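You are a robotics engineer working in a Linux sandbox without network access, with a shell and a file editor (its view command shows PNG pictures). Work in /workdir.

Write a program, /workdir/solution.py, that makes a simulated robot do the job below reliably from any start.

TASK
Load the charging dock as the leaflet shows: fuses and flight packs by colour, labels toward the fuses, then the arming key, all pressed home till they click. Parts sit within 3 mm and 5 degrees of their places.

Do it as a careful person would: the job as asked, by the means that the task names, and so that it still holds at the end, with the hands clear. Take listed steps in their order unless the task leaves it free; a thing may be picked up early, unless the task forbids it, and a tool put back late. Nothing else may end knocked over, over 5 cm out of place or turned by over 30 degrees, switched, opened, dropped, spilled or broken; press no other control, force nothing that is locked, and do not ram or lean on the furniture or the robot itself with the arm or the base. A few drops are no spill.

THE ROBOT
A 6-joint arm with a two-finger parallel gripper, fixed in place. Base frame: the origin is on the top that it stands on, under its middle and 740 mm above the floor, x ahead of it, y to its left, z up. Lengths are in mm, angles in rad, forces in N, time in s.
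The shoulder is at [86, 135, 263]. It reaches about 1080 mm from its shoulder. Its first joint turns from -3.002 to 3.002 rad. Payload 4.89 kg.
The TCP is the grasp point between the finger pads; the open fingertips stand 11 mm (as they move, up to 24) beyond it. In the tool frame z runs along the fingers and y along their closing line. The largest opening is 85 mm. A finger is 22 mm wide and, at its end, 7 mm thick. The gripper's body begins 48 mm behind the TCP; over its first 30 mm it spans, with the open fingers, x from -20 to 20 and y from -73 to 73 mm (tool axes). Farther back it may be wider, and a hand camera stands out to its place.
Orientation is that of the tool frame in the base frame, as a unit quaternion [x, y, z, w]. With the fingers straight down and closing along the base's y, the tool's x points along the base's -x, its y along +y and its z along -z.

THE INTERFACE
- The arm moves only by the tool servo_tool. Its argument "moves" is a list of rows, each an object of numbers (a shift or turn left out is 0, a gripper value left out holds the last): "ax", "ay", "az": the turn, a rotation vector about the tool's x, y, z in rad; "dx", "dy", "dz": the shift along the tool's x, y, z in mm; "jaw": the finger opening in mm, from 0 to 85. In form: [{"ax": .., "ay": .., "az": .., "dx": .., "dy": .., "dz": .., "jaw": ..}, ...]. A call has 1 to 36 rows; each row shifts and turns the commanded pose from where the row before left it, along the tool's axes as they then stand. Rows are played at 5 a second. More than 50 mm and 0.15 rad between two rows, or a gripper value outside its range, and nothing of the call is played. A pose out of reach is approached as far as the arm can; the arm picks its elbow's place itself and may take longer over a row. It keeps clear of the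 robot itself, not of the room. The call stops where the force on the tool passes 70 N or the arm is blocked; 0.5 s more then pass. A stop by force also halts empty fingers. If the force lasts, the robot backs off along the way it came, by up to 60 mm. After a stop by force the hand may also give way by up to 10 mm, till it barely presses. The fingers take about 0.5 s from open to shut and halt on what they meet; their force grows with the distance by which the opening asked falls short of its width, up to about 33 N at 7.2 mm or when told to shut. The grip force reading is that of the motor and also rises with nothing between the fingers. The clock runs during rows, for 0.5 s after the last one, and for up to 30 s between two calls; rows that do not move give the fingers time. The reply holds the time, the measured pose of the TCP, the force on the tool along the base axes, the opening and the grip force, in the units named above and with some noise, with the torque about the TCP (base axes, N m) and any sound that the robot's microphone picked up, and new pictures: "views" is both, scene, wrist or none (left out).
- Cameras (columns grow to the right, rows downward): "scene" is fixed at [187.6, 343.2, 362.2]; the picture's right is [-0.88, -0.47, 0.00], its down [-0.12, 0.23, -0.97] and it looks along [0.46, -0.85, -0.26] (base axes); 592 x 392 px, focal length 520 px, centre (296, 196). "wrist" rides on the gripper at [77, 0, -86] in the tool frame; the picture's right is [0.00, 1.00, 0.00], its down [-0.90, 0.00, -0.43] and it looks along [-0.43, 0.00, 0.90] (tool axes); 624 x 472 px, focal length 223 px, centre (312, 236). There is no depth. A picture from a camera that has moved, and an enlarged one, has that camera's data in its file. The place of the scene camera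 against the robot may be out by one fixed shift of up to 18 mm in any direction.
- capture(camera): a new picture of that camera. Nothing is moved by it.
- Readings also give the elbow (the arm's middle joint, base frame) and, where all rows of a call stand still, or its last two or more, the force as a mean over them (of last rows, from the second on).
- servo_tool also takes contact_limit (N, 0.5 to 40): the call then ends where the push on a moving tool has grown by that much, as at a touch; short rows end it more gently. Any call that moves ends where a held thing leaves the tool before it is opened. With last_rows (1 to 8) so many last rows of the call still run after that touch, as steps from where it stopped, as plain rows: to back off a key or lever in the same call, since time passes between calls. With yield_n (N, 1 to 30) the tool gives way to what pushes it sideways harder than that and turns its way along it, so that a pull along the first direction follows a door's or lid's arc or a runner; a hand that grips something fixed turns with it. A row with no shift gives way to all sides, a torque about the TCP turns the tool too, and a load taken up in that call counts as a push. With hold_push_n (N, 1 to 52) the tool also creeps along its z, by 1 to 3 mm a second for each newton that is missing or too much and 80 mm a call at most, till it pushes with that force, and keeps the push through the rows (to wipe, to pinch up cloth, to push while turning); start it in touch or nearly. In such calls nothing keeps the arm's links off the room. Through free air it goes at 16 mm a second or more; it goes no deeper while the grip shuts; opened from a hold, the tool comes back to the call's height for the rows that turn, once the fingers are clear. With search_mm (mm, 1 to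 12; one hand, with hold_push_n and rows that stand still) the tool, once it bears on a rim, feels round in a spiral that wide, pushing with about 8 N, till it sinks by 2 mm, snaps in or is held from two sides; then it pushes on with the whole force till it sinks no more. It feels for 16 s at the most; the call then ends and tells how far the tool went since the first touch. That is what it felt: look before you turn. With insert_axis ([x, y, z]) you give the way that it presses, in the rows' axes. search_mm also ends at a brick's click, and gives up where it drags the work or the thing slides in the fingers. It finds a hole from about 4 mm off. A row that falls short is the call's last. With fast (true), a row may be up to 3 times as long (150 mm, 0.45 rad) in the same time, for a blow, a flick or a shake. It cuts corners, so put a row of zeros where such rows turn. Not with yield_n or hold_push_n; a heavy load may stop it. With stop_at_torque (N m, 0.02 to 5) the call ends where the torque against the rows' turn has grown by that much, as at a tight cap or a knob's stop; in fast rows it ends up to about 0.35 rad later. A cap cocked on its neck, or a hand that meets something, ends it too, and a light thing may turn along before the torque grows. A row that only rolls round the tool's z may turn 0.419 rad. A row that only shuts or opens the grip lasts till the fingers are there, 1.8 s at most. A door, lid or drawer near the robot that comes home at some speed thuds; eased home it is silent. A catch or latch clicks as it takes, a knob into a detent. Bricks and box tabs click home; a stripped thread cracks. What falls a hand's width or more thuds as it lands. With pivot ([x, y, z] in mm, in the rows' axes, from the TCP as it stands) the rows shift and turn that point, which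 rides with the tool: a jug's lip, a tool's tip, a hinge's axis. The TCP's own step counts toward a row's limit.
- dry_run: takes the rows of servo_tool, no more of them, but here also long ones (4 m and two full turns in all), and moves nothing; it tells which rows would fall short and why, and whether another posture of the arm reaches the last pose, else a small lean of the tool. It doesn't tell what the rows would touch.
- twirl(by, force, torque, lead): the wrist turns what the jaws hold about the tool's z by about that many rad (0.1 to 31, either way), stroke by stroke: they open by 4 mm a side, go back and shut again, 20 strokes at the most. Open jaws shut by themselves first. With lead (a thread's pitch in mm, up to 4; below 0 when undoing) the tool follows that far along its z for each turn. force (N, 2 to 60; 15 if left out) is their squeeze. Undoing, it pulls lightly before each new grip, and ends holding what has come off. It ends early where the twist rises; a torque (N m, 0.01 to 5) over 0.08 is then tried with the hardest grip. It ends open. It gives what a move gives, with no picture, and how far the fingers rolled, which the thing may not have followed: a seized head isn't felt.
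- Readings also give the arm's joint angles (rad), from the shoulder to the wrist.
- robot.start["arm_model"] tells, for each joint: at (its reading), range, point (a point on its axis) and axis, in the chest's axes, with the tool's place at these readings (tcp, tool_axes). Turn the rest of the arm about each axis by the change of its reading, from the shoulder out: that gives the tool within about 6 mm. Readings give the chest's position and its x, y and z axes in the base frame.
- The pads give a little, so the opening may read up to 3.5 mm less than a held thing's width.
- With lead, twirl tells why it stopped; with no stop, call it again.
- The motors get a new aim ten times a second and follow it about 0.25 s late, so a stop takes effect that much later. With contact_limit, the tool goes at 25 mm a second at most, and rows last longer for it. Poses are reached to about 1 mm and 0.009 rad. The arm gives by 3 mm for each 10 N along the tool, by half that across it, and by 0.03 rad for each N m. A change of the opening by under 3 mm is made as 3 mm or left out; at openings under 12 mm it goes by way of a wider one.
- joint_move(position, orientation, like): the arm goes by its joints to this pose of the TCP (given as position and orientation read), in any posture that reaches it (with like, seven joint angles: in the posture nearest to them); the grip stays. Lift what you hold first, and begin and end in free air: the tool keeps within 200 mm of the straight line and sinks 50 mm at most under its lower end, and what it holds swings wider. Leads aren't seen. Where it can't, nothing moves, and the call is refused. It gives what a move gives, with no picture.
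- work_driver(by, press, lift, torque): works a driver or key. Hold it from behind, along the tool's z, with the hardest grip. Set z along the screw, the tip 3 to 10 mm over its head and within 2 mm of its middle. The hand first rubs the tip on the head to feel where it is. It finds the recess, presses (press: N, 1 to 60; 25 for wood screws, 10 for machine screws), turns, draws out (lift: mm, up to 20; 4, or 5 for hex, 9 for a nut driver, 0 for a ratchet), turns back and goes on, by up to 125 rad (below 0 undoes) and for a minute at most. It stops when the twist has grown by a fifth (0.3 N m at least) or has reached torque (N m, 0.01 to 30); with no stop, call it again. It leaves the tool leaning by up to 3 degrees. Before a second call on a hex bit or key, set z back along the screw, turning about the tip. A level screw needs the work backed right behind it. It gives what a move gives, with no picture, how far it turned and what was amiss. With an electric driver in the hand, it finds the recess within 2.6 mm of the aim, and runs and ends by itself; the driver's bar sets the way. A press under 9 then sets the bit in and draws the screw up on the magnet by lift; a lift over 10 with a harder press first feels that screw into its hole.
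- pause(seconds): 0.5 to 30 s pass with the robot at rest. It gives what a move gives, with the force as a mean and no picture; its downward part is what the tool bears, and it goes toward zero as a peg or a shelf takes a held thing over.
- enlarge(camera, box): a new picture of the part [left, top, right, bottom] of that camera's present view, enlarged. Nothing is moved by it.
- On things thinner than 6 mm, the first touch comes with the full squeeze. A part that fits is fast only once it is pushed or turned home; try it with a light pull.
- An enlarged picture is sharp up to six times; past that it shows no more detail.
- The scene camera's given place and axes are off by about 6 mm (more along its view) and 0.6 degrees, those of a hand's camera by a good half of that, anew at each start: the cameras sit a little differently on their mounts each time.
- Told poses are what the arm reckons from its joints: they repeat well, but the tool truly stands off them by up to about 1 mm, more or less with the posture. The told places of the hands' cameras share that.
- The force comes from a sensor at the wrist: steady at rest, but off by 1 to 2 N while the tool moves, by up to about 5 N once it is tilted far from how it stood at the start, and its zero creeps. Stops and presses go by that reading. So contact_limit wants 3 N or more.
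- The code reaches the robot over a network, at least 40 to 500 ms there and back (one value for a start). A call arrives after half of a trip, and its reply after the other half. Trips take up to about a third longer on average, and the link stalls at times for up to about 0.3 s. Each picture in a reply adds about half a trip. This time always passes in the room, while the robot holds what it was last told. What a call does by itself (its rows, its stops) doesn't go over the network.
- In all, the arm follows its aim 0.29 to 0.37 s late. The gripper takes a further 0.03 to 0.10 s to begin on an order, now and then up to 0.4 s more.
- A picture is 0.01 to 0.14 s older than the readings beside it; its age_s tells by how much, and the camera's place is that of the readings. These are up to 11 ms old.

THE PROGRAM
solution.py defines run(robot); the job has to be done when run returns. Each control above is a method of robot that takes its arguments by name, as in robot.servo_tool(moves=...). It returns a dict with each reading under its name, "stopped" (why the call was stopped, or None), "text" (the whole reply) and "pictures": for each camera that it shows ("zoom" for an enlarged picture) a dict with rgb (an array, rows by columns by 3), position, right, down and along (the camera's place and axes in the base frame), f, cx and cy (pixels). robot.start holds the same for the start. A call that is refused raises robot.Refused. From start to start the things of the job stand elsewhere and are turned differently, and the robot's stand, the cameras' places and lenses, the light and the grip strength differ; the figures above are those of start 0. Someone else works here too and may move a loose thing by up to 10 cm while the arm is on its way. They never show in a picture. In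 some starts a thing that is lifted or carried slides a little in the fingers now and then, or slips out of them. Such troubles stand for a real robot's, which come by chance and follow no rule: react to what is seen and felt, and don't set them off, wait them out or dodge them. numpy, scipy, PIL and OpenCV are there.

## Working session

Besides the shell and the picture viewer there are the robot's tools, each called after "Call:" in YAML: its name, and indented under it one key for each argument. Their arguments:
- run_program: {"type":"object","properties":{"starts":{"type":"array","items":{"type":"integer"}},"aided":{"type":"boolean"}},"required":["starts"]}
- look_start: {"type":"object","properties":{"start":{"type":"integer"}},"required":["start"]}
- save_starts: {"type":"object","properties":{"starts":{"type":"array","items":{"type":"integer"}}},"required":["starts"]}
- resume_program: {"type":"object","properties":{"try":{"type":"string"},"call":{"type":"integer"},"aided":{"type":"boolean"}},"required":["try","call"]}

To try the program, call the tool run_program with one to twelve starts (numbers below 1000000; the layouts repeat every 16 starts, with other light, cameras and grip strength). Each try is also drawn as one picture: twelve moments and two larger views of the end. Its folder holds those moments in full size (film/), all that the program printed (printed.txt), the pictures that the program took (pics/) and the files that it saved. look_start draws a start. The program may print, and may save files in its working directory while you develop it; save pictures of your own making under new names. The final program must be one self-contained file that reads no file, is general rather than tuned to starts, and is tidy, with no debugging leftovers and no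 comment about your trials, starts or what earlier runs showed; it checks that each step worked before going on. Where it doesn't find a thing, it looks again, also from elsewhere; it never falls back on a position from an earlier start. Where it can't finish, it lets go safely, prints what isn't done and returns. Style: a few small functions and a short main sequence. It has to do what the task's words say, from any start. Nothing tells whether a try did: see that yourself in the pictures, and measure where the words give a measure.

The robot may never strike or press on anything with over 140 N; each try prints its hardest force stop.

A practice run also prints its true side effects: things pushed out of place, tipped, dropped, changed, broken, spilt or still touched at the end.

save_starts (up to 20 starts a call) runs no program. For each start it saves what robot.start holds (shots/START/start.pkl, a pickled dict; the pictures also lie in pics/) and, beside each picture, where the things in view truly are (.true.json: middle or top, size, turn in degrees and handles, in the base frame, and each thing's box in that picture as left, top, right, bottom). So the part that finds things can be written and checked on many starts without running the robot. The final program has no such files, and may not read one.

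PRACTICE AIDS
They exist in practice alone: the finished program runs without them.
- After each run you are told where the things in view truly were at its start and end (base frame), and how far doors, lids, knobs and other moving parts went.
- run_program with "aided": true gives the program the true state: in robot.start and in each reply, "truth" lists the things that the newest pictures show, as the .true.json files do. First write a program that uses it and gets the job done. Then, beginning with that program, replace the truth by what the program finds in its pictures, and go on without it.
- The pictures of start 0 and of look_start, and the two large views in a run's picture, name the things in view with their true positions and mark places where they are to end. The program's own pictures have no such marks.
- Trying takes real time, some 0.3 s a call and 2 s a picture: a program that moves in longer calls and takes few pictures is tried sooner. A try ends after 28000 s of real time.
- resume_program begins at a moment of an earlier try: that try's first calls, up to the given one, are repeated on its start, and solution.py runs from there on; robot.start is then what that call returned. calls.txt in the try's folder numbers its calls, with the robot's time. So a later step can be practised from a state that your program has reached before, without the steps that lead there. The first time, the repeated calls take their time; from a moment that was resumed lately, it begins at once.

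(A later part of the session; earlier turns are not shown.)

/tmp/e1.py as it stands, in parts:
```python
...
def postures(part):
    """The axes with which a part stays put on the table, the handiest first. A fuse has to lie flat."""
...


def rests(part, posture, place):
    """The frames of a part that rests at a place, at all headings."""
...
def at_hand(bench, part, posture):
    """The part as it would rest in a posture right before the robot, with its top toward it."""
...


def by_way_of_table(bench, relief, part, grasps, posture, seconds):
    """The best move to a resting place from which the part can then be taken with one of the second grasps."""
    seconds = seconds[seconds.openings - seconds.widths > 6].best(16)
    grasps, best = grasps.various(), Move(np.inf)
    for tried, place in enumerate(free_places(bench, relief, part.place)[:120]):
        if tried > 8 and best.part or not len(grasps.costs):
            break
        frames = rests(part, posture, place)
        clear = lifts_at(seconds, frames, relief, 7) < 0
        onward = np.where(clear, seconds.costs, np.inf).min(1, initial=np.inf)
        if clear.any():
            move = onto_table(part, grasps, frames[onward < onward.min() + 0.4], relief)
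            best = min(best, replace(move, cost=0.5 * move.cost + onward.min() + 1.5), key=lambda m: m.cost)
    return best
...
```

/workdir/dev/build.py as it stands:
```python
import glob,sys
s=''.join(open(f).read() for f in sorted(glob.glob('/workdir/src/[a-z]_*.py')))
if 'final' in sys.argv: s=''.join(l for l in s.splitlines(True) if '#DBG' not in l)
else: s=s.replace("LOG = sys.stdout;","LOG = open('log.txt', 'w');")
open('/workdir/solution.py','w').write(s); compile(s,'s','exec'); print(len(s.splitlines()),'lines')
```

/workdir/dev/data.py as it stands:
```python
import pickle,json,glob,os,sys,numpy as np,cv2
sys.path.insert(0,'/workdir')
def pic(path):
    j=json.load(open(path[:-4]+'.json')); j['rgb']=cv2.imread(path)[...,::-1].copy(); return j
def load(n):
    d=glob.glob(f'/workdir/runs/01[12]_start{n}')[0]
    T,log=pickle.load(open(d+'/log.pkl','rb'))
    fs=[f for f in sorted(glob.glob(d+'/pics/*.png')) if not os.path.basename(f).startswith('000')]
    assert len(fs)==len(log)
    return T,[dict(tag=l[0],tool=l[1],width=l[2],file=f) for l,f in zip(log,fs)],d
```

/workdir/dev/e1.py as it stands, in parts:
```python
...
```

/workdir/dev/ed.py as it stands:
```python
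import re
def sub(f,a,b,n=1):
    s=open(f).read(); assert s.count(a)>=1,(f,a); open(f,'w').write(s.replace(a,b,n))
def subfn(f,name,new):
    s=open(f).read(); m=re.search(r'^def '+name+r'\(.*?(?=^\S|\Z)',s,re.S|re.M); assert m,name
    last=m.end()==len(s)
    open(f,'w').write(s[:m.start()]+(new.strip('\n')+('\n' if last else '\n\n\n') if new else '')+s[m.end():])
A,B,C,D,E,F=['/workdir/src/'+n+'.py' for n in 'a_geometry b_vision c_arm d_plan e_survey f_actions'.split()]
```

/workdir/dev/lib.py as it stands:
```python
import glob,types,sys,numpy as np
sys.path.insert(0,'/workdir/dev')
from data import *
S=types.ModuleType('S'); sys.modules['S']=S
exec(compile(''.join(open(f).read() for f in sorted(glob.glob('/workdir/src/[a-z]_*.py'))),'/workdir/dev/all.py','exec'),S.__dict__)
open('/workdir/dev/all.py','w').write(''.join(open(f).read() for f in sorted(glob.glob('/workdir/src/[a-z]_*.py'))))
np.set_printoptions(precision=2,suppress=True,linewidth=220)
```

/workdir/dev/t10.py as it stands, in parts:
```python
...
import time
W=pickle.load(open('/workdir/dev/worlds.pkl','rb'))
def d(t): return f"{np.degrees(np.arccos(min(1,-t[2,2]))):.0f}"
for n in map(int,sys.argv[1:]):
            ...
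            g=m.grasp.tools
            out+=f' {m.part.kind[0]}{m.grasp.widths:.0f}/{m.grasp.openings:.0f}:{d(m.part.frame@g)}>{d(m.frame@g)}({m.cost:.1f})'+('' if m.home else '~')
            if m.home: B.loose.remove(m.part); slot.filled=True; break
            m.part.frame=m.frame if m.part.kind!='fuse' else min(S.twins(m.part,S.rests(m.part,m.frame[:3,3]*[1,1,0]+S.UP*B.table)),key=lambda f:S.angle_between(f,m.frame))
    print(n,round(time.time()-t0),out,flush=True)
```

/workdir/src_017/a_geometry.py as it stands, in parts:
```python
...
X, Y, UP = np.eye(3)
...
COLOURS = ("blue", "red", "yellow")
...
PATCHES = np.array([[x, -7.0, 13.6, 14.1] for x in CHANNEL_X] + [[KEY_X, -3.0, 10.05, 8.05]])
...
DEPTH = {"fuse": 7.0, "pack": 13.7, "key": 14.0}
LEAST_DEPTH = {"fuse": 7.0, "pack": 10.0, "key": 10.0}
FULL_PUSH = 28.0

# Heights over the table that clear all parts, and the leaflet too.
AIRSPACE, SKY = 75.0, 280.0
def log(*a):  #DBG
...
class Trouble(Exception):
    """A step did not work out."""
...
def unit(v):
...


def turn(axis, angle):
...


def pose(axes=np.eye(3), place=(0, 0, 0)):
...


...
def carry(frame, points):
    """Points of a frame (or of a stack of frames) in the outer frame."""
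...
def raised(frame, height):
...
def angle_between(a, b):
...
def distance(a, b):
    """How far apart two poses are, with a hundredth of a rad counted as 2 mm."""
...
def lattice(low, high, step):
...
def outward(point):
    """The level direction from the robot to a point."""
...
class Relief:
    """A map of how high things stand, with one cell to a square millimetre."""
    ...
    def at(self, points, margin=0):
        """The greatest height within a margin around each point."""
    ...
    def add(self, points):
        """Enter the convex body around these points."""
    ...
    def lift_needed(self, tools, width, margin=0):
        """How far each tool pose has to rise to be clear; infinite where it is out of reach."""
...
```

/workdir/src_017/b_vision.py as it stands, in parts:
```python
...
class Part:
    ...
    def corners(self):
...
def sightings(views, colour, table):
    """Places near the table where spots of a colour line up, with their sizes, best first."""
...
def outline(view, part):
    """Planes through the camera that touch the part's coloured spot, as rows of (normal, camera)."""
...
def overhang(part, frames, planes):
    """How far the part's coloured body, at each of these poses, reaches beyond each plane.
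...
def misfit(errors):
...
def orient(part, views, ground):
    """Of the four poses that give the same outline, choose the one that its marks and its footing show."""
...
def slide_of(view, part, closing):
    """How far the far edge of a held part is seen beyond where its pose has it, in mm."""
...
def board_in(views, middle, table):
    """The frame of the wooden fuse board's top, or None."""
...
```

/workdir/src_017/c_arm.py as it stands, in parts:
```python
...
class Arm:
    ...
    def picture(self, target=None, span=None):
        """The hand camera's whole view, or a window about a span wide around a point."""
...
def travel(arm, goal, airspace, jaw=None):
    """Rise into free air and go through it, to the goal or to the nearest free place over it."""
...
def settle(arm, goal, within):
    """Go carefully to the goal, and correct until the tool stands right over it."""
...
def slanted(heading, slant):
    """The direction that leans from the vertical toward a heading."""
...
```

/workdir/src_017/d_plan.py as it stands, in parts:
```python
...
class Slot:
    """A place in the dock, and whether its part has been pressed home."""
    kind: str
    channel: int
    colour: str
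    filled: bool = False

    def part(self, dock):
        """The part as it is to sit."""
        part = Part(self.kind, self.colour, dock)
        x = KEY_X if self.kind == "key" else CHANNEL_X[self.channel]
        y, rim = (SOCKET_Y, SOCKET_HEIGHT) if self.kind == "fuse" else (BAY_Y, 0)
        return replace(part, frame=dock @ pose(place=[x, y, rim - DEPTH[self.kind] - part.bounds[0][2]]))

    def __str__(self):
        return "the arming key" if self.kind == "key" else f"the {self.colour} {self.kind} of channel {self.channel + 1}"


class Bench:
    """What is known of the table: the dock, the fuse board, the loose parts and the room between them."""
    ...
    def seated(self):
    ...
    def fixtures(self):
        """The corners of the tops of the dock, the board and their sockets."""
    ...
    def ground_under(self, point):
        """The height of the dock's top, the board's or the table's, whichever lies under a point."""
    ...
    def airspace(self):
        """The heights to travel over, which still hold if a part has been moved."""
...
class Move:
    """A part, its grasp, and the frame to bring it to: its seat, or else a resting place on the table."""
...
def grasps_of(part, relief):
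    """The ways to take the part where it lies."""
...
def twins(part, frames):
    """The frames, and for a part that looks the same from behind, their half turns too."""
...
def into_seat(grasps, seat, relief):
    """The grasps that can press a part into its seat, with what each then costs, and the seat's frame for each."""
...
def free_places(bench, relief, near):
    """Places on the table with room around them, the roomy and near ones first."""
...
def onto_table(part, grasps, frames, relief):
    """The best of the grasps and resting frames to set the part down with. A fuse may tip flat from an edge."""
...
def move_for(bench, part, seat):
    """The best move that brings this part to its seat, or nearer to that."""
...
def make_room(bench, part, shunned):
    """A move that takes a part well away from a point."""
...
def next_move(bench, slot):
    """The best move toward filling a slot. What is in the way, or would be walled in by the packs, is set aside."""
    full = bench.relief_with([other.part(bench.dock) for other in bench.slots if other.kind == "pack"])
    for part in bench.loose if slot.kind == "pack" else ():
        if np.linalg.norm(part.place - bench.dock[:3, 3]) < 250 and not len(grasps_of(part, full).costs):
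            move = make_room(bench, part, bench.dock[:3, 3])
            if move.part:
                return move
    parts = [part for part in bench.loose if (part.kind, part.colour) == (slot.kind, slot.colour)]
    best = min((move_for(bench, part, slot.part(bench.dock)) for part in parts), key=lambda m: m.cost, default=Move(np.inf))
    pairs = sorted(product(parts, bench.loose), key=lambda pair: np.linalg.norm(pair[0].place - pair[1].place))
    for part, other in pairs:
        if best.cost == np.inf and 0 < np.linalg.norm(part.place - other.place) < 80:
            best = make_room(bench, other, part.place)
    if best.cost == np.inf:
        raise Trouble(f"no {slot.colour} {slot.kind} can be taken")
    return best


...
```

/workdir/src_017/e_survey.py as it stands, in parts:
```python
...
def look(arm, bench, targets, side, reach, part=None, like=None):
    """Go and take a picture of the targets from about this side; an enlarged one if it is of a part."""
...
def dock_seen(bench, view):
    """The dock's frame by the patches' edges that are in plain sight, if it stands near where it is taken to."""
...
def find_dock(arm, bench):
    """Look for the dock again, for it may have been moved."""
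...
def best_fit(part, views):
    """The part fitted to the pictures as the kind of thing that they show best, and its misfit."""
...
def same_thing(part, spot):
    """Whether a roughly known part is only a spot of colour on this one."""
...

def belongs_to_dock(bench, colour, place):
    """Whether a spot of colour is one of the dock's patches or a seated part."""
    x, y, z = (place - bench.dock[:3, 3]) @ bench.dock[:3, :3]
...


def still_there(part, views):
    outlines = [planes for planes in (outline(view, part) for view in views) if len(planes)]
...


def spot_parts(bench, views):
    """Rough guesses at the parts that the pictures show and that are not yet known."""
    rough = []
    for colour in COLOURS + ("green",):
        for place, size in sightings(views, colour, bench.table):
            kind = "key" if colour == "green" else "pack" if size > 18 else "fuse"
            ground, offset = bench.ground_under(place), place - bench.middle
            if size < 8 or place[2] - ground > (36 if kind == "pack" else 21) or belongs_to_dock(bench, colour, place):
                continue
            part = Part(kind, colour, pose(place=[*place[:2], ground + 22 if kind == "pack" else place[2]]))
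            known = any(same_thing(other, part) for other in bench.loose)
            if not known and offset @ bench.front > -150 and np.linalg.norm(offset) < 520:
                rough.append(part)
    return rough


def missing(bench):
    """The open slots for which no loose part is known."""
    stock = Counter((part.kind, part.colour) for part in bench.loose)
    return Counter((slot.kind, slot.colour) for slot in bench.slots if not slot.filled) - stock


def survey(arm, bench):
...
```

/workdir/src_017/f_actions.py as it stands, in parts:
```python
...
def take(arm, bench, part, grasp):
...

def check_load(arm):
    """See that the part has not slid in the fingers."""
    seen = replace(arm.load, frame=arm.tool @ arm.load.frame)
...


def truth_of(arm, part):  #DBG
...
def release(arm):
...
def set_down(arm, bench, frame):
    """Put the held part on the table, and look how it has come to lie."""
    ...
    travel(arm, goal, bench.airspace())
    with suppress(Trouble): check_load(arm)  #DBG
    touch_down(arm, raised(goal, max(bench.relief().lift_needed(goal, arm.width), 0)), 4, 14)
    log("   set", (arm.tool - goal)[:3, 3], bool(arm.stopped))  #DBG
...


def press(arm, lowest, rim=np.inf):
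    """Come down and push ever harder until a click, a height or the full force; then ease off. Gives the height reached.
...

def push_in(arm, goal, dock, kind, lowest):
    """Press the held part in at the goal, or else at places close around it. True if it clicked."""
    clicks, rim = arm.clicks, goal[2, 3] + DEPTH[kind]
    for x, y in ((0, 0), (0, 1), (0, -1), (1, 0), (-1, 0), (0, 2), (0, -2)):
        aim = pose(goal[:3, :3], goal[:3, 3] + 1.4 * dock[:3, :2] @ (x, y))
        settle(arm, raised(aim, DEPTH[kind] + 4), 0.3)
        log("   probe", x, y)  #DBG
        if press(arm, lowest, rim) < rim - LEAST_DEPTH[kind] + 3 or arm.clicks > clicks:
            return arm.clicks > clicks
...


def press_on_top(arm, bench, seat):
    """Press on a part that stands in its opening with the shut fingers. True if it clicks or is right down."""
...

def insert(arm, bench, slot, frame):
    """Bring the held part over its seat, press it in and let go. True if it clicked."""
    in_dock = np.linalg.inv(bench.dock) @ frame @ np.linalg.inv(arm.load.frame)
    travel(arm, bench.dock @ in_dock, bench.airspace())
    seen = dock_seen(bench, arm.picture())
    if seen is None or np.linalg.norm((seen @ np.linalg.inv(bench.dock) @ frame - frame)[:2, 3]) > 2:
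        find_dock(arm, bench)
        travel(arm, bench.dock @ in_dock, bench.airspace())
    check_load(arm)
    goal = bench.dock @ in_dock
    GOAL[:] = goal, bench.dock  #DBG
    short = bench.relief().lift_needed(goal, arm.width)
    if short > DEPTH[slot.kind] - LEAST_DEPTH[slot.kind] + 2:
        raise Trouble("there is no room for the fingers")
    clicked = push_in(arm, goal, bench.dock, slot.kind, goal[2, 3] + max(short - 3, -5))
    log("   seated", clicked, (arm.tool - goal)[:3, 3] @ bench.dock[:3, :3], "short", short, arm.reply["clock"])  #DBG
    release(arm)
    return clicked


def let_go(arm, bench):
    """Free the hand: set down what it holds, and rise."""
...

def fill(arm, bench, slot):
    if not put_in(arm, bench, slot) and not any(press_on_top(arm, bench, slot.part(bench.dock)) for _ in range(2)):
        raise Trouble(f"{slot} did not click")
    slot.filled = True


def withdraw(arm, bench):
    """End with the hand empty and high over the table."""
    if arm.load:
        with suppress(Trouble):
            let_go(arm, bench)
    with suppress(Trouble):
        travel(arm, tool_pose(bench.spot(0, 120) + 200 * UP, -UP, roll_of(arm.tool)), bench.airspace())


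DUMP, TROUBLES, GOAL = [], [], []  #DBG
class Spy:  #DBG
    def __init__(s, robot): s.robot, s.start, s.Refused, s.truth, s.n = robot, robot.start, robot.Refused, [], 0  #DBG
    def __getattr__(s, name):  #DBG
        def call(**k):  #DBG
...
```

```bash
cd /workdir && python3 - <<'EOF'
s=open('/tmp/e1.py').read()
s=s.replace('def by_way_of_table(bench, relief, part, grasps, posture, seconds):','def by_way_of_table(bench, relief, part, grasps, posture, seconds):').replace('free_places(bench, relief, part.place)[:120]):\n        if tried','free_places(bench, relief, (part.place + bench.dock[:3, 3]) / 2)[:120]):\n        if tried')
s+='''
subfn(D,'move_for',\'\'\'
def moves_for(bench, part, seat):
    """Moves that bring the part to its seat, or else into a handier posture, or else turn it over for that."""
    relief, level = bench.relief(without=part), Relief.level(bench.table)
    grasps = grasps_of(part, relief)
    for tool in bench.failed:
        grasps.costs += 2 * (distance(part.frame @ grasps.tools, tool) < 40)
    direct, frames = into_seat(grasps, seat, relief)
    moves = [Move(direct.costs[i], part, direct[i], frames[i], True) for i in np.argsort(direct.costs)[:1]]
    handy, *others = postures(part)
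    if cheapest(moves).cost > 5:
        seconds = into_seat(grasps_of(at_hand(bench, part, handy), level), seat, relief)[0]
        moves.append(by_way_of_table(bench, relief, part, grasps, handy, seconds))
    for posture in others if cheapest(moves).cost == np.inf else ():
        seconds = into_seat(grasps_of(at_hand(bench, part, posture), level), at_hand(bench, part, handy), level)[0]
        moves.append(by_way_of_table(bench, relief, part, grasps, posture, replace(seconds, costs=seconds.costs + 10)))
    return moves
\'\'\')
sub(D,"""            best = min(best, replace(move, cost=0.5 * move.cost + onward.min() + 1.5), key=lambda m: m.cost)
""","""            best = cheapest([best, replace(move, cost=0.5 * move.cost + onward.min() + 1.5)])
""")
sub(D,"""    best = min((move_for(bench, part, slot.part(bench.dock)) for part in parts), key=lambda m: m.cost, default=Move(np.inf))
""","""    best = cheapest(move for part in parts for move in moves_for(bench, part, slot.part(bench.dock)))
""")
sub(D,"""def pad_area(""","""def cheapest(moves):
    return min(moves, key=lambda move: move.cost, default=Move(np.inf))


def pad_area(""")
sub(D,"""    for place in places[:120]:
        move = onto_table(part, grasps, rests(part, place), relief)
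""","""    for posture, place in product(postures(part), places[:60]):
        move = onto_table(part, grasps, rests(part, posture, place), relief)
""")
'''
exec(s)
EOF
cat > dev/t27.py <<'EOF'
# dropped parts: can the planner get them home?
from lib import *
import time
W=pickle.load(open('/workdir/dev/worlds.pkl','rb'))
def d(t): return f"{np.degrees(np.arccos(min(1,-t[2,2]))):.0f}"
P={'up':np.eye(3),'ny':S.turn(S.X,np.pi/2),'nY':S.turn(S.X,-np.pi/2),'wx':S.turn(S.Y,np.pi/2),'wX':S.turn(S.Y,-np.pi/2),'down':S.turn(S.X,np.pi)}
def name(f):
    return min(P,key=lambda k:np.abs(P[k][2]-f[2,:3]).sum())
for seed in map(int,sys.argv[1:]):
    r=np.random.default_rng(seed); n=16+seed%16
    dock,cols,board,parts=W[n]; B=S.Bench(dock,cols,board); B.loose=[S.Part(*p) for p in parts]; B.stands=np.array([p.place for p in B.loose]); out=''; t0=time.time()
    k=int(r.choice([0,1,2,3,4,5,6,7,8,9,10,11,12,6,7,8,9,10,11,12]))
    for slot in B.slots[:k+1]:
        c=[p for p in B.loose if (p.kind,p.colour)==(slot.kind,slot.colour)]; part=c[r.integers(len(c))]
        B.loose.remove(part); slot.filled=slot is not B.slots[k]
    rel=B.relief()
    for _ in range(1000):
        post=r.choice({'fuse':['ny','nY'],'pack':['ny','nY','wx','wX','wx','wX','down'],'key':['wx','wX','wx','wX','ny']}[part.kind])
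        place=part.place+r.uniform(0,0.8)*(slot.part(dock).place-part.place)+r.normal(0,35,3); place[2]=0; g=place[2]=B.ground_under(place)
        f=S.rests(part,S.turn(S.UP,r.uniform(0,6.3))@P[post],place)[0]; q=S.replace(part,frame=f)
        pts=S.carry(f,S.lattice(*q.bounds,2))
        R0=S.Relief(B.origin,np.full((1400,1400),B.table,np.float32))
        for b in B.fixtures()+[p.corners for p in B.loose+B.seated()]: R0.add(b)
        h=R0.at(pts,1)
        if h.max()<g+0.5 and h.min()>g-0.5: break
    B.loose=[p for p in B.loose if (p.kind,p.colour)!=(q.kind,q.colour)]+[q]; B.stands=np.vstack([B.stands,q.place])
    out=f'{slot} {post} at {np.round(q.place)} dock {np.round((q.place-dock[:3,3])@dock[:3,:3])[:2]} cap {np.degrees(np.arctan2(np.cross(S.outward(q.place),f[:3,2])[2],S.outward(q.place)@f[:3,2])):.0f}:'
    for k in range(7):
        try: m=S.next_move(B,slot)
        except S.Trouble as e: out+=f' !!{e}'; break
        g=m.grasp.tools
        out+=f' {m.part.kind[0]}{m.grasp.widths:.0f}/{m.grasp.openings:.0f}:{d(m.part.frame@g)}>{d(m.frame@g)}({m.cost:.1f})'+('' if m.home else '~'+name(m.frame))
        if m.home: break
        m.part.frame=m.frame if m.part.kind!='fuse' else min(S.twins(m.part,S.rests(m.part,P['ny'],m.frame[:3,3]*[1,1,0]+S.UP*B.table)),key=lambda f:S.angle_between(f,m.frame))
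    else: out+=' !!loop'
    print(seed,n-16,round(time.time()-t0),out,flush=True)
EOF
sed -i "s/S.rests(m.part,m.frame/S.rests(m.part,S.postures(m.part)[0],m.frame/" dev/t10.py
cd dev && export OMP_NUM_THREADS=1 OPENBLAS_NUM_THREADS=1 && (timeout 500 python3 t27.py $(seq 0 19) > /tmp/a.txt 2>&1 & timeout 500 python3 t27.py $(seq 20 39) > /tmp/b.txt 2>&1; wait); cat /tmp/a.txt /tmp/b.txt | sed 's/the //; s/ of channel//' | cut -c1-200
```

```text
0 0 25 blue pack 5 down at [ 559. -365.   33.] dock [  22. -181.] cap 99: p19/27:40>50(20.3)~ny p19/27:55>35(5.9)~up p30/38:0>0(2.6)
1 1 23 red pack 4 down at [ 680. -284.   32.] dock [ -27. -142.] cap 133: p15/23:40>50(20.2)~ny p15/23:55>35(5.9)~up p30/38:0>0(2.5)
2 2 23 red pack 4 ny at [ 694. -125.   15.] dock [-25. -90.] cap -1: p15/23:15>15(18.9)~ny p15/23:55>35(5.9)~up p30/38:0>0(2.6)
3 3 6 red pack 4 ny at [ 889. -188.  -47.] dock [  21. -126.] cap -171: p15/23:15>75(10.4)~up p15/23:20>20(7.2)
4 4 6 red pack 2 ny at [865.  32.  15.] dock [ -90. -154.] cap -167: p15/23:30>60(5.9)~up p30/38:0>0(2.6)
5 5 8 blue pack 1 wX at [892.  20.   8.] dock [-164.  -89.] cap -165: p30/38:40>50(7.3)~up p30/38:0>0(2.4)
6 6 3 yellow pack 3 wX at [786. -71.  11.] dock [  3. 104.] cap 124: p30/38:50>40(5.4)
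7 7 6 yellow pack 6 nY at [796. -67. -45.] dock [-179. -178.] cap 23: p23/31:15>75(12.2)~up p23/31:35>35(8.9)
8 8 6 red pack 2 wX at [760. -10.   7.] dock [ -45. -116.] cap -109: p30/38:20>70(6.0)~up p30/38:0>0(2.6)
9 9 20 yellow pack 3 wX at [909. -97. -49.] dock [36. 89.] cap 94: p58/66:0>0(19.6)~wX p30/38:45>45(6.1)
10 10 7 yellow pack 3 nY at [818.  53.  15.] dock [ 28. 116.] cap -120: p23/31:35>55(5.9)~up p30/38:0>0(2.6)
11 11 2 yellow fuse 3 nY at [ 543. -103.    2.] dock [ 236. -256.] cap 149: f19/27:0>0(8.6)~nY f19/27:55>35(5.9)
12 12 4 arming key wx at [ 138. -499.    5.] dock [175.  57.] cap 45: k21/25:15>75(9.5)~up k21/29:0>0(2.4)
13 13 5 blue pack 5 nY at [849. 140.  15.] dock [-182. -244.] cap 49: p19/27:20>70(5.9)~up p30/38:0>0(2.4)
14 14 3 red fuse 4 ny at [ 877. -143.  -58.] dock [ -36. -108.] cap 178: p30/38:0>0(2.4)~up f19/27:0>23(8.9)~ny f19/27:55>35(5.8)
15 15 4 yellow pack 6 ny at [ 769. -111.   14.] dock [ 29. -93.] cap 84: p23/31:50>40(6.0)~up p30/38:0>0(2.5)
16 0 17 blue pack 5 wx at [ 645. -681.    9.] dock [-241.   14.] cap 37: p30/34:0>0(19.3)~wx p30/38:20>70(5.8)~up p30/38:0>0(2.5)
17 1 7 red pack 2 wx at [ 602. -237.    7.] dock [  60. -115.] cap -36: p30/38:15>75(7.3)~up p30/38:0>0(2.5)
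18 2 19 blue pack 5 wx at [ 901. -217.    9.] dock [-217.   29.] cap -3: p30/38:0>0(18.3)~wx p30/38:45>45(6.0)~up p30/38:0>0(2.6)
19 3 6 yellow pack 6 ny at [752. -46. -47.] dock [ -97. -282.] cap 26: p23/31:15>75(10.9)~up p23/31:25>25(7.6)
20 4 6 blue pack 5 wx at [837.  -9.   9.] dock [ -52. -124.] cap -80: p30/38:35>55(6.0)~up p30/38:0>0(2.6)
21 5 13 blue pack 1 down at [875.  26.  32.] dock [-147.  -96.] cap -107: !!no blue pack can be taken
22 6 6 yellow pack 3 wx at [774. -20.  11.] dock [-11. 155.] cap 20: p30/38:35>55(5.6)~up p30/38:0>0(2.4)
23 7 3 blue fuse 1 nY at [ 929. -210.  -58.] dock [-10. -80.] cap -31: f19/27:15>38(3.0)~nY !!no blue fuse can be taken
24 8 7 red pack 2 ny at [852. -35.  14.] dock [-136.  -88.] cap -151: p15/23:25>65(8.1)~up p30/38:0>0(2.6)
25 9 6 blue pack 5 wx at [863. -15. -51.] dock [121. 132.] cap 45: p30/38:15>75(5.8)~up p30/38:5>5(2.7)
26 10 23 blue pack 5 ny at [865. 102.  15.] dock [ 74. 166.] cap -24: p58/66:0>0(19.2)~ny p19/27:55>35(5.7)~up p30/38:0>0(2.5)
27 11 2 blue fuse 1 ny at [ 592. -258.   10.] dock [  92. -181.] cap 2: f19/27:0>0(10.7)~ny f19/27:50>40(6.4)
28 12 5 blue pack 1 wX at [ 504. -387.    9.] dock [  12. -290.] cap -156: p30/38:50>40(6.0)
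29 13 5 yellow pack 6 nY at [888.  76.  15.] dock [-215. -177.] cap 93: p23/31:25>65(5.9)~up p30/38:0>0(2.5)
30 14 2 yellow fuse 3 ny at [ 824. -345.  -50.] dock [ 164. -169.] cap -100: f19/27:5>5(10.7)~ny f19/27:50>40(6.4)
31 15 19 blue pack 5 wx at [1049. -138.    8.] dock [-249.  -48.] cap -48: p58/62:30>30(22.6)~wx p30/38:40>50(6.1)~up p30/38:0>0(2.6)
32 0 19 blue pack 5 wx at [ 438. -373.    9.] dock [ 112. -100.] cap -16: p30/38:5>5(18.6)~wx p30/38:20>70(5.9)~up p30/38:0>0(2.5)
33 1 20 blue pack 5 wx at [ 726. -271.    9.] dock [ -48. -185.] cap -39: p30/38:0>0(18.3)~wx p30/38:25>65(5.9)~up p30/38:0>0(2.5)
34 2 2 red fuse 2 ny at [652. -58.  10.] dock [   7. -163.] cap -170: f19/27:0>0(10.2)~ny f19/27:55>35(5.8)
35 3 2 yellow fuse 3 nY at [ 937. -204.  -59.] dock [ 29. -75.] cap 96: f19/27:5>23(13.1)~nY f19/27:55>35(5.8)
36 4 26 red pack 2 down at [869. -35.  33.] dock [-76. -89.] cap 1: p15/23:55>35(20.5)~nY p15/23:15>75(5.9)~up p30/38:0>0(2.4)
37 5 2 red fuse 4 ny at [690.  44.   1.] dock [  38. -115.] cap -6: f19/27:10>13(10.0)~ny f19/27:50>40(6.4)
38 6 4 blue fuse 5 ny at [757. -35.   2.] dock [-28. 139.] cap 92: p30/38:0>0(2.5)~up f19/27:0>0(9.2)~ny f19/27:45>45(6.7)
39 7 5 arming key wx at [1030. -375.  -55.] dock [174. -19.] cap 102: !!no green key can be taken
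```

```bash
cd /workdir/dev && export OMP_NUM_THREADS=1 && cat > t28.py <<'EOF'
import sys
src=open('t27.py').read().replace("    for k in range(7):","    rel=B.relief(without=q); G=S.grasps_of(q,rel); print(out,'\\n grasps',len(G.costs),G.costs[:3],set(G.widths), 'dockyaw',np.degrees(np.arctan2(dock[1,0],dock[0,0])), 'near',[(p.kind,round(np.linalg.norm(p.place-q.place))) for p in B.loose if 0<np.linalg.norm(p.place-q.place)<90]); print(sorted(set(np.round(np.degrees(np.arccos(np.clip(-(q.frame@G.tools)[:,2,2],-1,1))))))); m=S.make_room(B,q,q.place); print(m.cost,m.frame); continue\n    for k in range(7):")
exec(src)
EOF
python3 t28.py 21 23 39
```

```text
the blue pack of channel 1 down at [875.  26.  32.] dock [-147.  -96.] cap -107: 
 grasps 3126 [2.35 2.35 2.35] {np.float64(19.0), np.float64(30.0)} dockyaw -179.7867172731989 near []
[np.float64(0.0), np.float64(5.0), np.float64(10.0), np.float64(15.0), np.float64(20.0), np.float64(25.0), np.float64(30.0), np.float64(35.0), np.float64(40.0), np.float64(45.0), np.float64(50.0), np.float64(55.0)]
inf None
the blue fuse of channel 1 nY at [ 929. -210.  -58.] dock [-10. -80.] cap -31: 
 grasps 0 [] set() dockyaw -77.05042792709122 near [('fuse', 75)]
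[]
inf None
the arming key wx at [1030. -375.  -55.] dock [174. -19.] cap 102: 
 grasps 0 [] set() dockyaw -77.05042792709122 near []
[]
inf None
```

```bash
cd /workdir && cat > /tmp/e2.py <<'EOF'
import sys; sys.path.insert(0,'/workdir/dev')
from ed import *
sub(D,"[np.eye(3), *lying]","[np.eye(3), *lying, turn(X, np.pi)]")
sub(D,"for posture in others if cheapest","for posture in others[:4] if cheapest")
sub(D,"best.cost == np.inf and 0 < np.linalg","best.cost == np.inf and np.linalg")
sub(C,"""    filled: bool = False
""","""    filled: bool = False
    retaken: bool = False
""")
subfn(E,'inspect','''
def misfit_in(view, part):
    planes = outline(view, part)
    return misfit(overhang(part, part.frame, planes)) if len(planes) else np.inf


def identify(arm, bench, rough):
    """The part that close pictures from all round show, or None. Of one that is partly hidden it takes more."""
    def look_round(slant, swings):
        home = np.arctan2(*-outward(rough.place)[1::-1])
        return [look(arm, bench, rough.place[None], slanted(home + swing, slant), 230, rough) for swing in swings]

    views = look_round(0.66, (-1.9, 0, 1.9))
    part, score = best_fit(rough, views)
    if 0.42 < score < 1:
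        log("   more views", score)  #DBG
        views = sorted(views + look_round(0.45, (3.1, 1, -1)), key=lambda view: misfit_in(view, part))[:4]
        part, score = best_fit(part, views)
    log("   fit", rough.colour, rough.kind, rough.place, part.kind, part.place - bench.table * UP, score)  #DBG
    if score > 0.55:
        return None
    ground = bench.ground_under(part.place)
    orient(part, views, ground)
    seated = any(np.linalg.norm(part.place - other.place) < 6 for other in bench.seated())
    return part if -15 < part.corners[:, 2].min() - ground < 30 and not seated else None


def inspect(arm, bench, rough):
    """Replace a roughly known part by what is really there. True if that is a part."""
    try:
        found = identify(arm, bench, rough)
    finally:
        bench.loose.remove(rough)
    if found:
        bench.loose = [other for other in bench.loose if not same_thing(found, other)] + [found]
        bench.stands = np.vstack([bench.stands, found.place])
        log("   part", found.colour, found.kind, found.place - bench.table * UP, "moved", found.place - rough.place, found.frame[2, :3], "yaw", np.degrees(np.arctan2(found.frame[1, 0], found.frame[0, 0])))  #DBG
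    return found is not None
''')
subfn(E,'belongs_to_dock','''
def belongs_to_dock(bench, spot, height):
    """Whether a spot of colour that is seen at some height is one of the dock's patches or a seated part."""
    local = (spot.place - bench.dock[:3, 3]) @ bench.dock[:3, :3]
    patches = PATCHES[[slot.channel for slot in bench.slots if slot.colour == spot.colour]]
    on_patch = (abs(local[:2] - patches[:, :2]) < patches[:, 2:] + 3).all(1).any()
    sunk = bench.ground_under(spot.place) == bench.dock[2, 3] and height < (6 if on_patch else -6)
    return sunk or any(same_thing(part, replace(spot, kind="pack")) for part in bench.seated())
''')
subfn(E,'still_there','')
subfn(E,'spot_parts','''
def spot_parts(bench, views):
    """Rough guesses at the parts that the pictures show and that are not yet known."""
    rough = []
    for colour in COLOURS + ("green",):
        for place, size in sightings(views, colour, bench.table):
            kind = "key" if colour == "green" else "pack" if size > 18 else "fuse"
            ground, offset = bench.ground_under(place), place - bench.middle
            spot = Part(kind, colour, pose(place=[*place[:2], ground + 22 if kind == "pack" else place[2]]))
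            if size < 8 or place[2] - ground > (36 if kind == "pack" else 21) or np.linalg.norm(offset) > 520:
                continue
            known = any(same_thing(part, spot) for part in bench.loose) or belongs_to_dock(bench, spot, place[2] - ground)
            if not known and offset @ bench.front > -150:
                rough.append(spot)
    return rough
''')
subfn(E,'missing','''
def missing(bench):
    """The colours of the open slots for which no loose part has been measured."""
    stock = Counter((part.kind, part.colour) for part in bench.loose if len(part.planes))
    return {colour for _, colour in Counter((s.kind, s.colour) for s in bench.slots if not s.filled) - stock}
''')
subfn(E,'survey','''
def fly_over(arm, bench, lean, shift):
    """Pictures of the bench from along the dock and back."""
    views = []
    for way, step in product((1, -1), range(5)):
        along = way * (130 * step - 290) + shift
        side = unit(UP + 0.3 * way * np.cross(bench.front, UP) + lean * bench.front)
        with suppress(Trouble):
            views.append(look(arm, bench, np.array([bench.spot(along, -90), bench.spot(along, 340)]), side, 290))
    return views


def survey(arm, bench):
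    """Find the dock, the board and the loose parts, and look again from other sides while some are missing."""
    def detour(part):
        return np.linalg.norm(part.place - arm.tool[:3, 3]) + np.linalg.norm(part.place - bench.board[:3, 3])

    for lean, shift in ((0, 0), (0.4, 40), (-0.3, -40)):
        views = fly_over(arm, bench, lean, shift)
        find_dock(arm, bench)
        board = board_in(views, bench.middle, bench.table)
        bench.board = bench.board if board is None else board
        bench.loose = [part for part in bench.loose if sum(misfit_in(view, part) < 0.9 for view in views) >= 2]
        log("survey", len(views), len(bench.loose), arm.reply["clock"])  #DBG
        bench.loose += spot_parts(bench, views)
        log("   with rough", len(bench.loose))  #DBG
        while rough := [part for part in bench.loose if not len(part.planes) and part.colour in missing(bench)]:
            with suppress(Trouble):
                inspect(arm, bench, min(rough, key=detour))
        bench.loose = [part for part in bench.loose if len(part.planes)]
        if not missing(bench):
            return
        log("missing", missing(bench))  #DBG
''')
subfn(F,'check_load','''
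def has_slid(arm):
    """Whether the held part is seen to have slid in the fingers."""
    seen = replace(arm.load, frame=arm.tool @ arm.load.frame)
    view = arm.picture(seen.place, seen.span + 5)
    slide = slide_of(view, seen, arm.tool[:3, 1])
    log("   in hand", slide, "truth", *truth_of(arm, seen))  #DBG
    DUMP.append(dict(kind=seen.kind, colour=seen.colour, load=arm.load.frame.copy(), tool=arm.tool, camera=view.frame, f=view.f, centre=view.centre, rgb=np.uint8(view.rgb.clip(0, 255)), truth=truth_of(arm, seen), width=arm.width, clock=arm.reply["clock"]))  #DBG
    return not -3.5 < slide < 2.5
''')
sub(F,"    with suppress(Trouble): check_load(arm)  #DBG\n","")
sub(F,"((0, 0), (0, 1), (0, -1), (1, 0), (-1, 0), (0, 2), (0, -2)):","PROBES:")
sub(F,"settle(arm, raised(aim, DEPTH[kind] + 4), 0.3)","settle(arm, raised(aim, DEPTH[kind] + (4 if x or y else 8)), 0.3)")
sub(A,"FULL_PUSH = 28.0\n","FULL_PUSH = 28.0\nPROBES = ((0, 0), (0, 1), (0, -1), (1, 0), (-1, 0), (1, 1), (-1, 1), (-1, -1), (1, -1), (0, 2), (0, -2), (2, 0), (-2, 0))\n")
subfn(F,'insert','''
def insert(arm, bench, slot, frame):
    """Bring the held part over its seat, press it in and let go. True if it clicked."""
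    in_dock = np.linalg.inv(bench.dock) @ frame @ np.linalg.inv(arm.load.frame)
    travel(arm, bench.dock @ in_dock, bench.airspace())
    seen = dock_seen(bench, arm.picture())
    if seen is None or np.linalg.norm((seen @ np.linalg.inv(bench.dock) @ frame - frame)[:2, 3]) > 2:
        find_dock(arm, bench)
        if bench.relief().lift_needed(bench.dock @ in_dock, arm.width) > 8:
            raise Trouble("there is no room for the fingers where the dock now stands")
        travel(arm, bench.dock @ in_dock, bench.airspace())
    if has_slid(arm) and not slot.retaken:
        slot.retaken = True
        raise Trouble("the part slid in the fingers")
    GOAL[:] = bench.dock @ in_dock, bench.dock  #DBG
    clicked = push_in(arm, bench.dock @ in_dock, bench.dock, slot.kind)
    log("   seated", clicked, (arm.tool - GOAL[0])[:3, 3] @ bench.dock[:3, :3], arm.reply["clock"])  #DBG
    release(arm)
    return clicked
''')
sub(F,"def push_in(arm, goal, dock, kind, lowest):","def push_in(arm, goal, dock, kind):")
sub(F,"if press(arm, lowest, rim) <","if press(arm, goal[2, 3] - 5, rim) <")
subfn(F,'put_in','''
def advance(arm, bench, slot):
    """Bring a part a step nearer to this slot. True once it is home."""
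    move = next_move(bench, slot)
    log("call", arm.robot.n, slot, "<-", move.part.kind, move.part.place, "home" if move.home else move.frame[:3, 3], move.cost, move.grasp.widths, np.degrees(np.arccos(np.clip([-(move.part.frame @ move.grasp.tools)[2, 2], -(move.frame @ move.grasp.tools)[2, 2]], -1, 1))))  #DBG
    bench.failed.append(move.part.frame @ move.grasp.tools)
    take(arm, bench, move.part, move.grasp)
    bench.failed.pop()
    if not move.home:
        set_down(arm, bench, move.frame)
        return False
    if insert(arm, bench, slot, move.frame) or any(press_on_top(arm, bench, slot.part(bench.dock)) for _ in range(2)):
        return True
    raise Trouble("it did not click")
''')
subfn(F,'fill','''
def fill(arm, bench, slot):
    """Get a part home in this slot, and look over the bench anew whenever a step has gone wrong."""
    troubled = False
    for _ in range(14):
        try:
            if troubled:
                let_go(arm, bench)
                survey(arm, bench)
            troubled, slot.filled = False, advance(arm, bench, slot)
        except Trouble as trouble:
            print(f"Trying again for {slot}: {trouble}.")
            log("TROUBLE", trouble, "call", arm.robot.n); TROUBLES.append(1)  #DBG
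            if len(TROUBLES) > 7: raise  #DBG
            troubled = True
        if slot.filled:
            return
    raise Trouble(f"{slot} could not be put in")
''')
EOF
python3 /tmp/e2.py && python3 dev/build.py && cd dev && export OMP_NUM_THREADS=1 OPENBLAS_NUM_THREADS=1 && (timeout 570 python3 t10.py 16 17 18 19 20 21 22 23 > /tmp/a.txt 2>&1 & timeout 570 python3 t10.py 24 25 26 27 28 29 30 31 > /tmp/b.txt 2>&1; wait); cat /tmp/a.txt /tmp/b.txt | awk '{n=0; m=0; for(i=3;i<=NF;i++){n++; if($i ~ /!!/) m++}; print $1,$2,"moves",n,"fail",m}'; grep -h '!!\|Error' /tmp/a.txt /tmp/b.txt | cut -c1-400
```

```text
0 0 moves 22 fail 0
1 1 moves 22 fail 0
2 2 moves 21 fail 0
3 3 moves 21 fail 0
4 4 moves 20 fail 0
5 5 moves 19 fail 0
6 6 moves 19 fail 0
7 7 moves 19 fail 0
8 8 moves 20 fail 0
9 9 moves 19 fail 0
10 10 moves 20 fail 0
11 11 moves 21 fail 0
12 12 moves 17 fail 0
13 13 moves 19 fail 0
14 14 moves 22 fail 0
15 15 moves 21 fail 0
16 0 moves 21 fail 0
17 1 moves 21 fail 0
18 2 moves 21 fail 0
19 3 moves 20 fail 0
20 4 moves 20 fail 0
21 5 moves 23 fail 1
22 6 moves 19 fail 0
23 7 moves 25 fail 1
24 8 moves 19 fail 0
25 9 moves 19 fail 0
26 10 moves 21 fail 0
27 11 moves 21 fail 0
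28 12 moves 20 fail 0
29 13 moves 19 fail 0
30 14 moves 21 fail 0
31 15 moves 20 fail 0
32 0 moves 22 fail 0
33 1 moves 22 fail 0
34 2 moves 20 fail 0
35 3 moves 21 fail 0
36 4 moves 20 fail 0
37 5 moves 20 fail 0
38 6 moves 20 fail 0
39 7 moves 20 fail 1
21 5 13 the blue pack of channel 1 down at [875.  26.  32.] dock [-147.  -96.] cap -107: !!no blue pack can be taken
23 7 3 the blue fuse of channel 1 nY at [ 929. -210.  -58.] dock [-10. -80.] cap -31: f19/27:15>38(3.0)~nY !!no blue fuse can be taken
39 7 5 the arming key wx at [1030. -375.  -55.] dock [174. -19.] cap 102: !!no green key can be takenTraceback (most recent call last):
  File "/tmp/e2.py", line 6, in <module>
    sub(C,"""    filled: bool = False
    ~~~^^^^^^^^^^^^^^^^^^^^^^^^^^^^^^
    ""","""    filled: bool = False
    ^^^^^^^^^^^^^^^^^^^^^^^^^^^^^^^
        retaken: bool = False
        ^^^^^^^^^^^^^^^^^^^^^
    """)
    ^^^^
  File "/workdir/dev/ed.py", line 3, in sub
    s=open(f).read(); assert s.count(a)>=1,(f,a); open(f,'w').write(s.replace(a,b,n))
                             ^^^^^^^^^^^^^
AssertionError: ('/workdir/src/c_arm.py', '    filled: bool = False\n')
```

```bash
cd /workdir && sed -i '3,5d' /tmp/e2.py && sed -i 's/^sub(C,"""    filled/sub(D,"""    filled/' /tmp/e2.py && python3 /tmp/e2.py && python3 dev/build.py && cd dev && export OMP_NUM_THREADS=1 OPENBLAS_NUM_THREADS=1 && { (timeout 570 python3 t10.py 16 17 18 19 20 21 22 23 > /tmp/a.txt 2>&1 & timeout 570 python3 t10.py 24 25 26 27 28 29 30 31 > /tmp/b.txt 2>&1; wait); cat /tmp/a.txt /tmp/b.txt | awk '{n=0; m=0; for(i=3;i<=NF;i++){n++; if($i ~ /!!/) m++}; printf "%s:%ss,%s moves,%s fail; ", $1,$2,n,m}'; grep -h '!!\|Error' /tmp/a.txt /tmp/b.txt | cut -c1-400; }
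```

```text
1513 lines
16:43s,21 moves,0 fail; 17:39s,18 moves,0 fail; 18:38s,18 moves,0 fail; 19:52s,19 moves,0 fail; 20:33s,17 moves,0 fail; 21:36s,19 moves,0 fail; 22:36s,18 moves,0 fail; 23:53s,21 moves,0 fail; 24:39s,18 moves,0 fail; 25:37s,17 moves,0 fail; 26:37s,19 moves,0 fail; 27:35s,19 moves,0 fail; 28:34s,17 moves,0 fail; 29:33s,17 moves,0 fail; 30:43s,18 moves,0 fail; 31:31s,17 moves,0 fail; 
```

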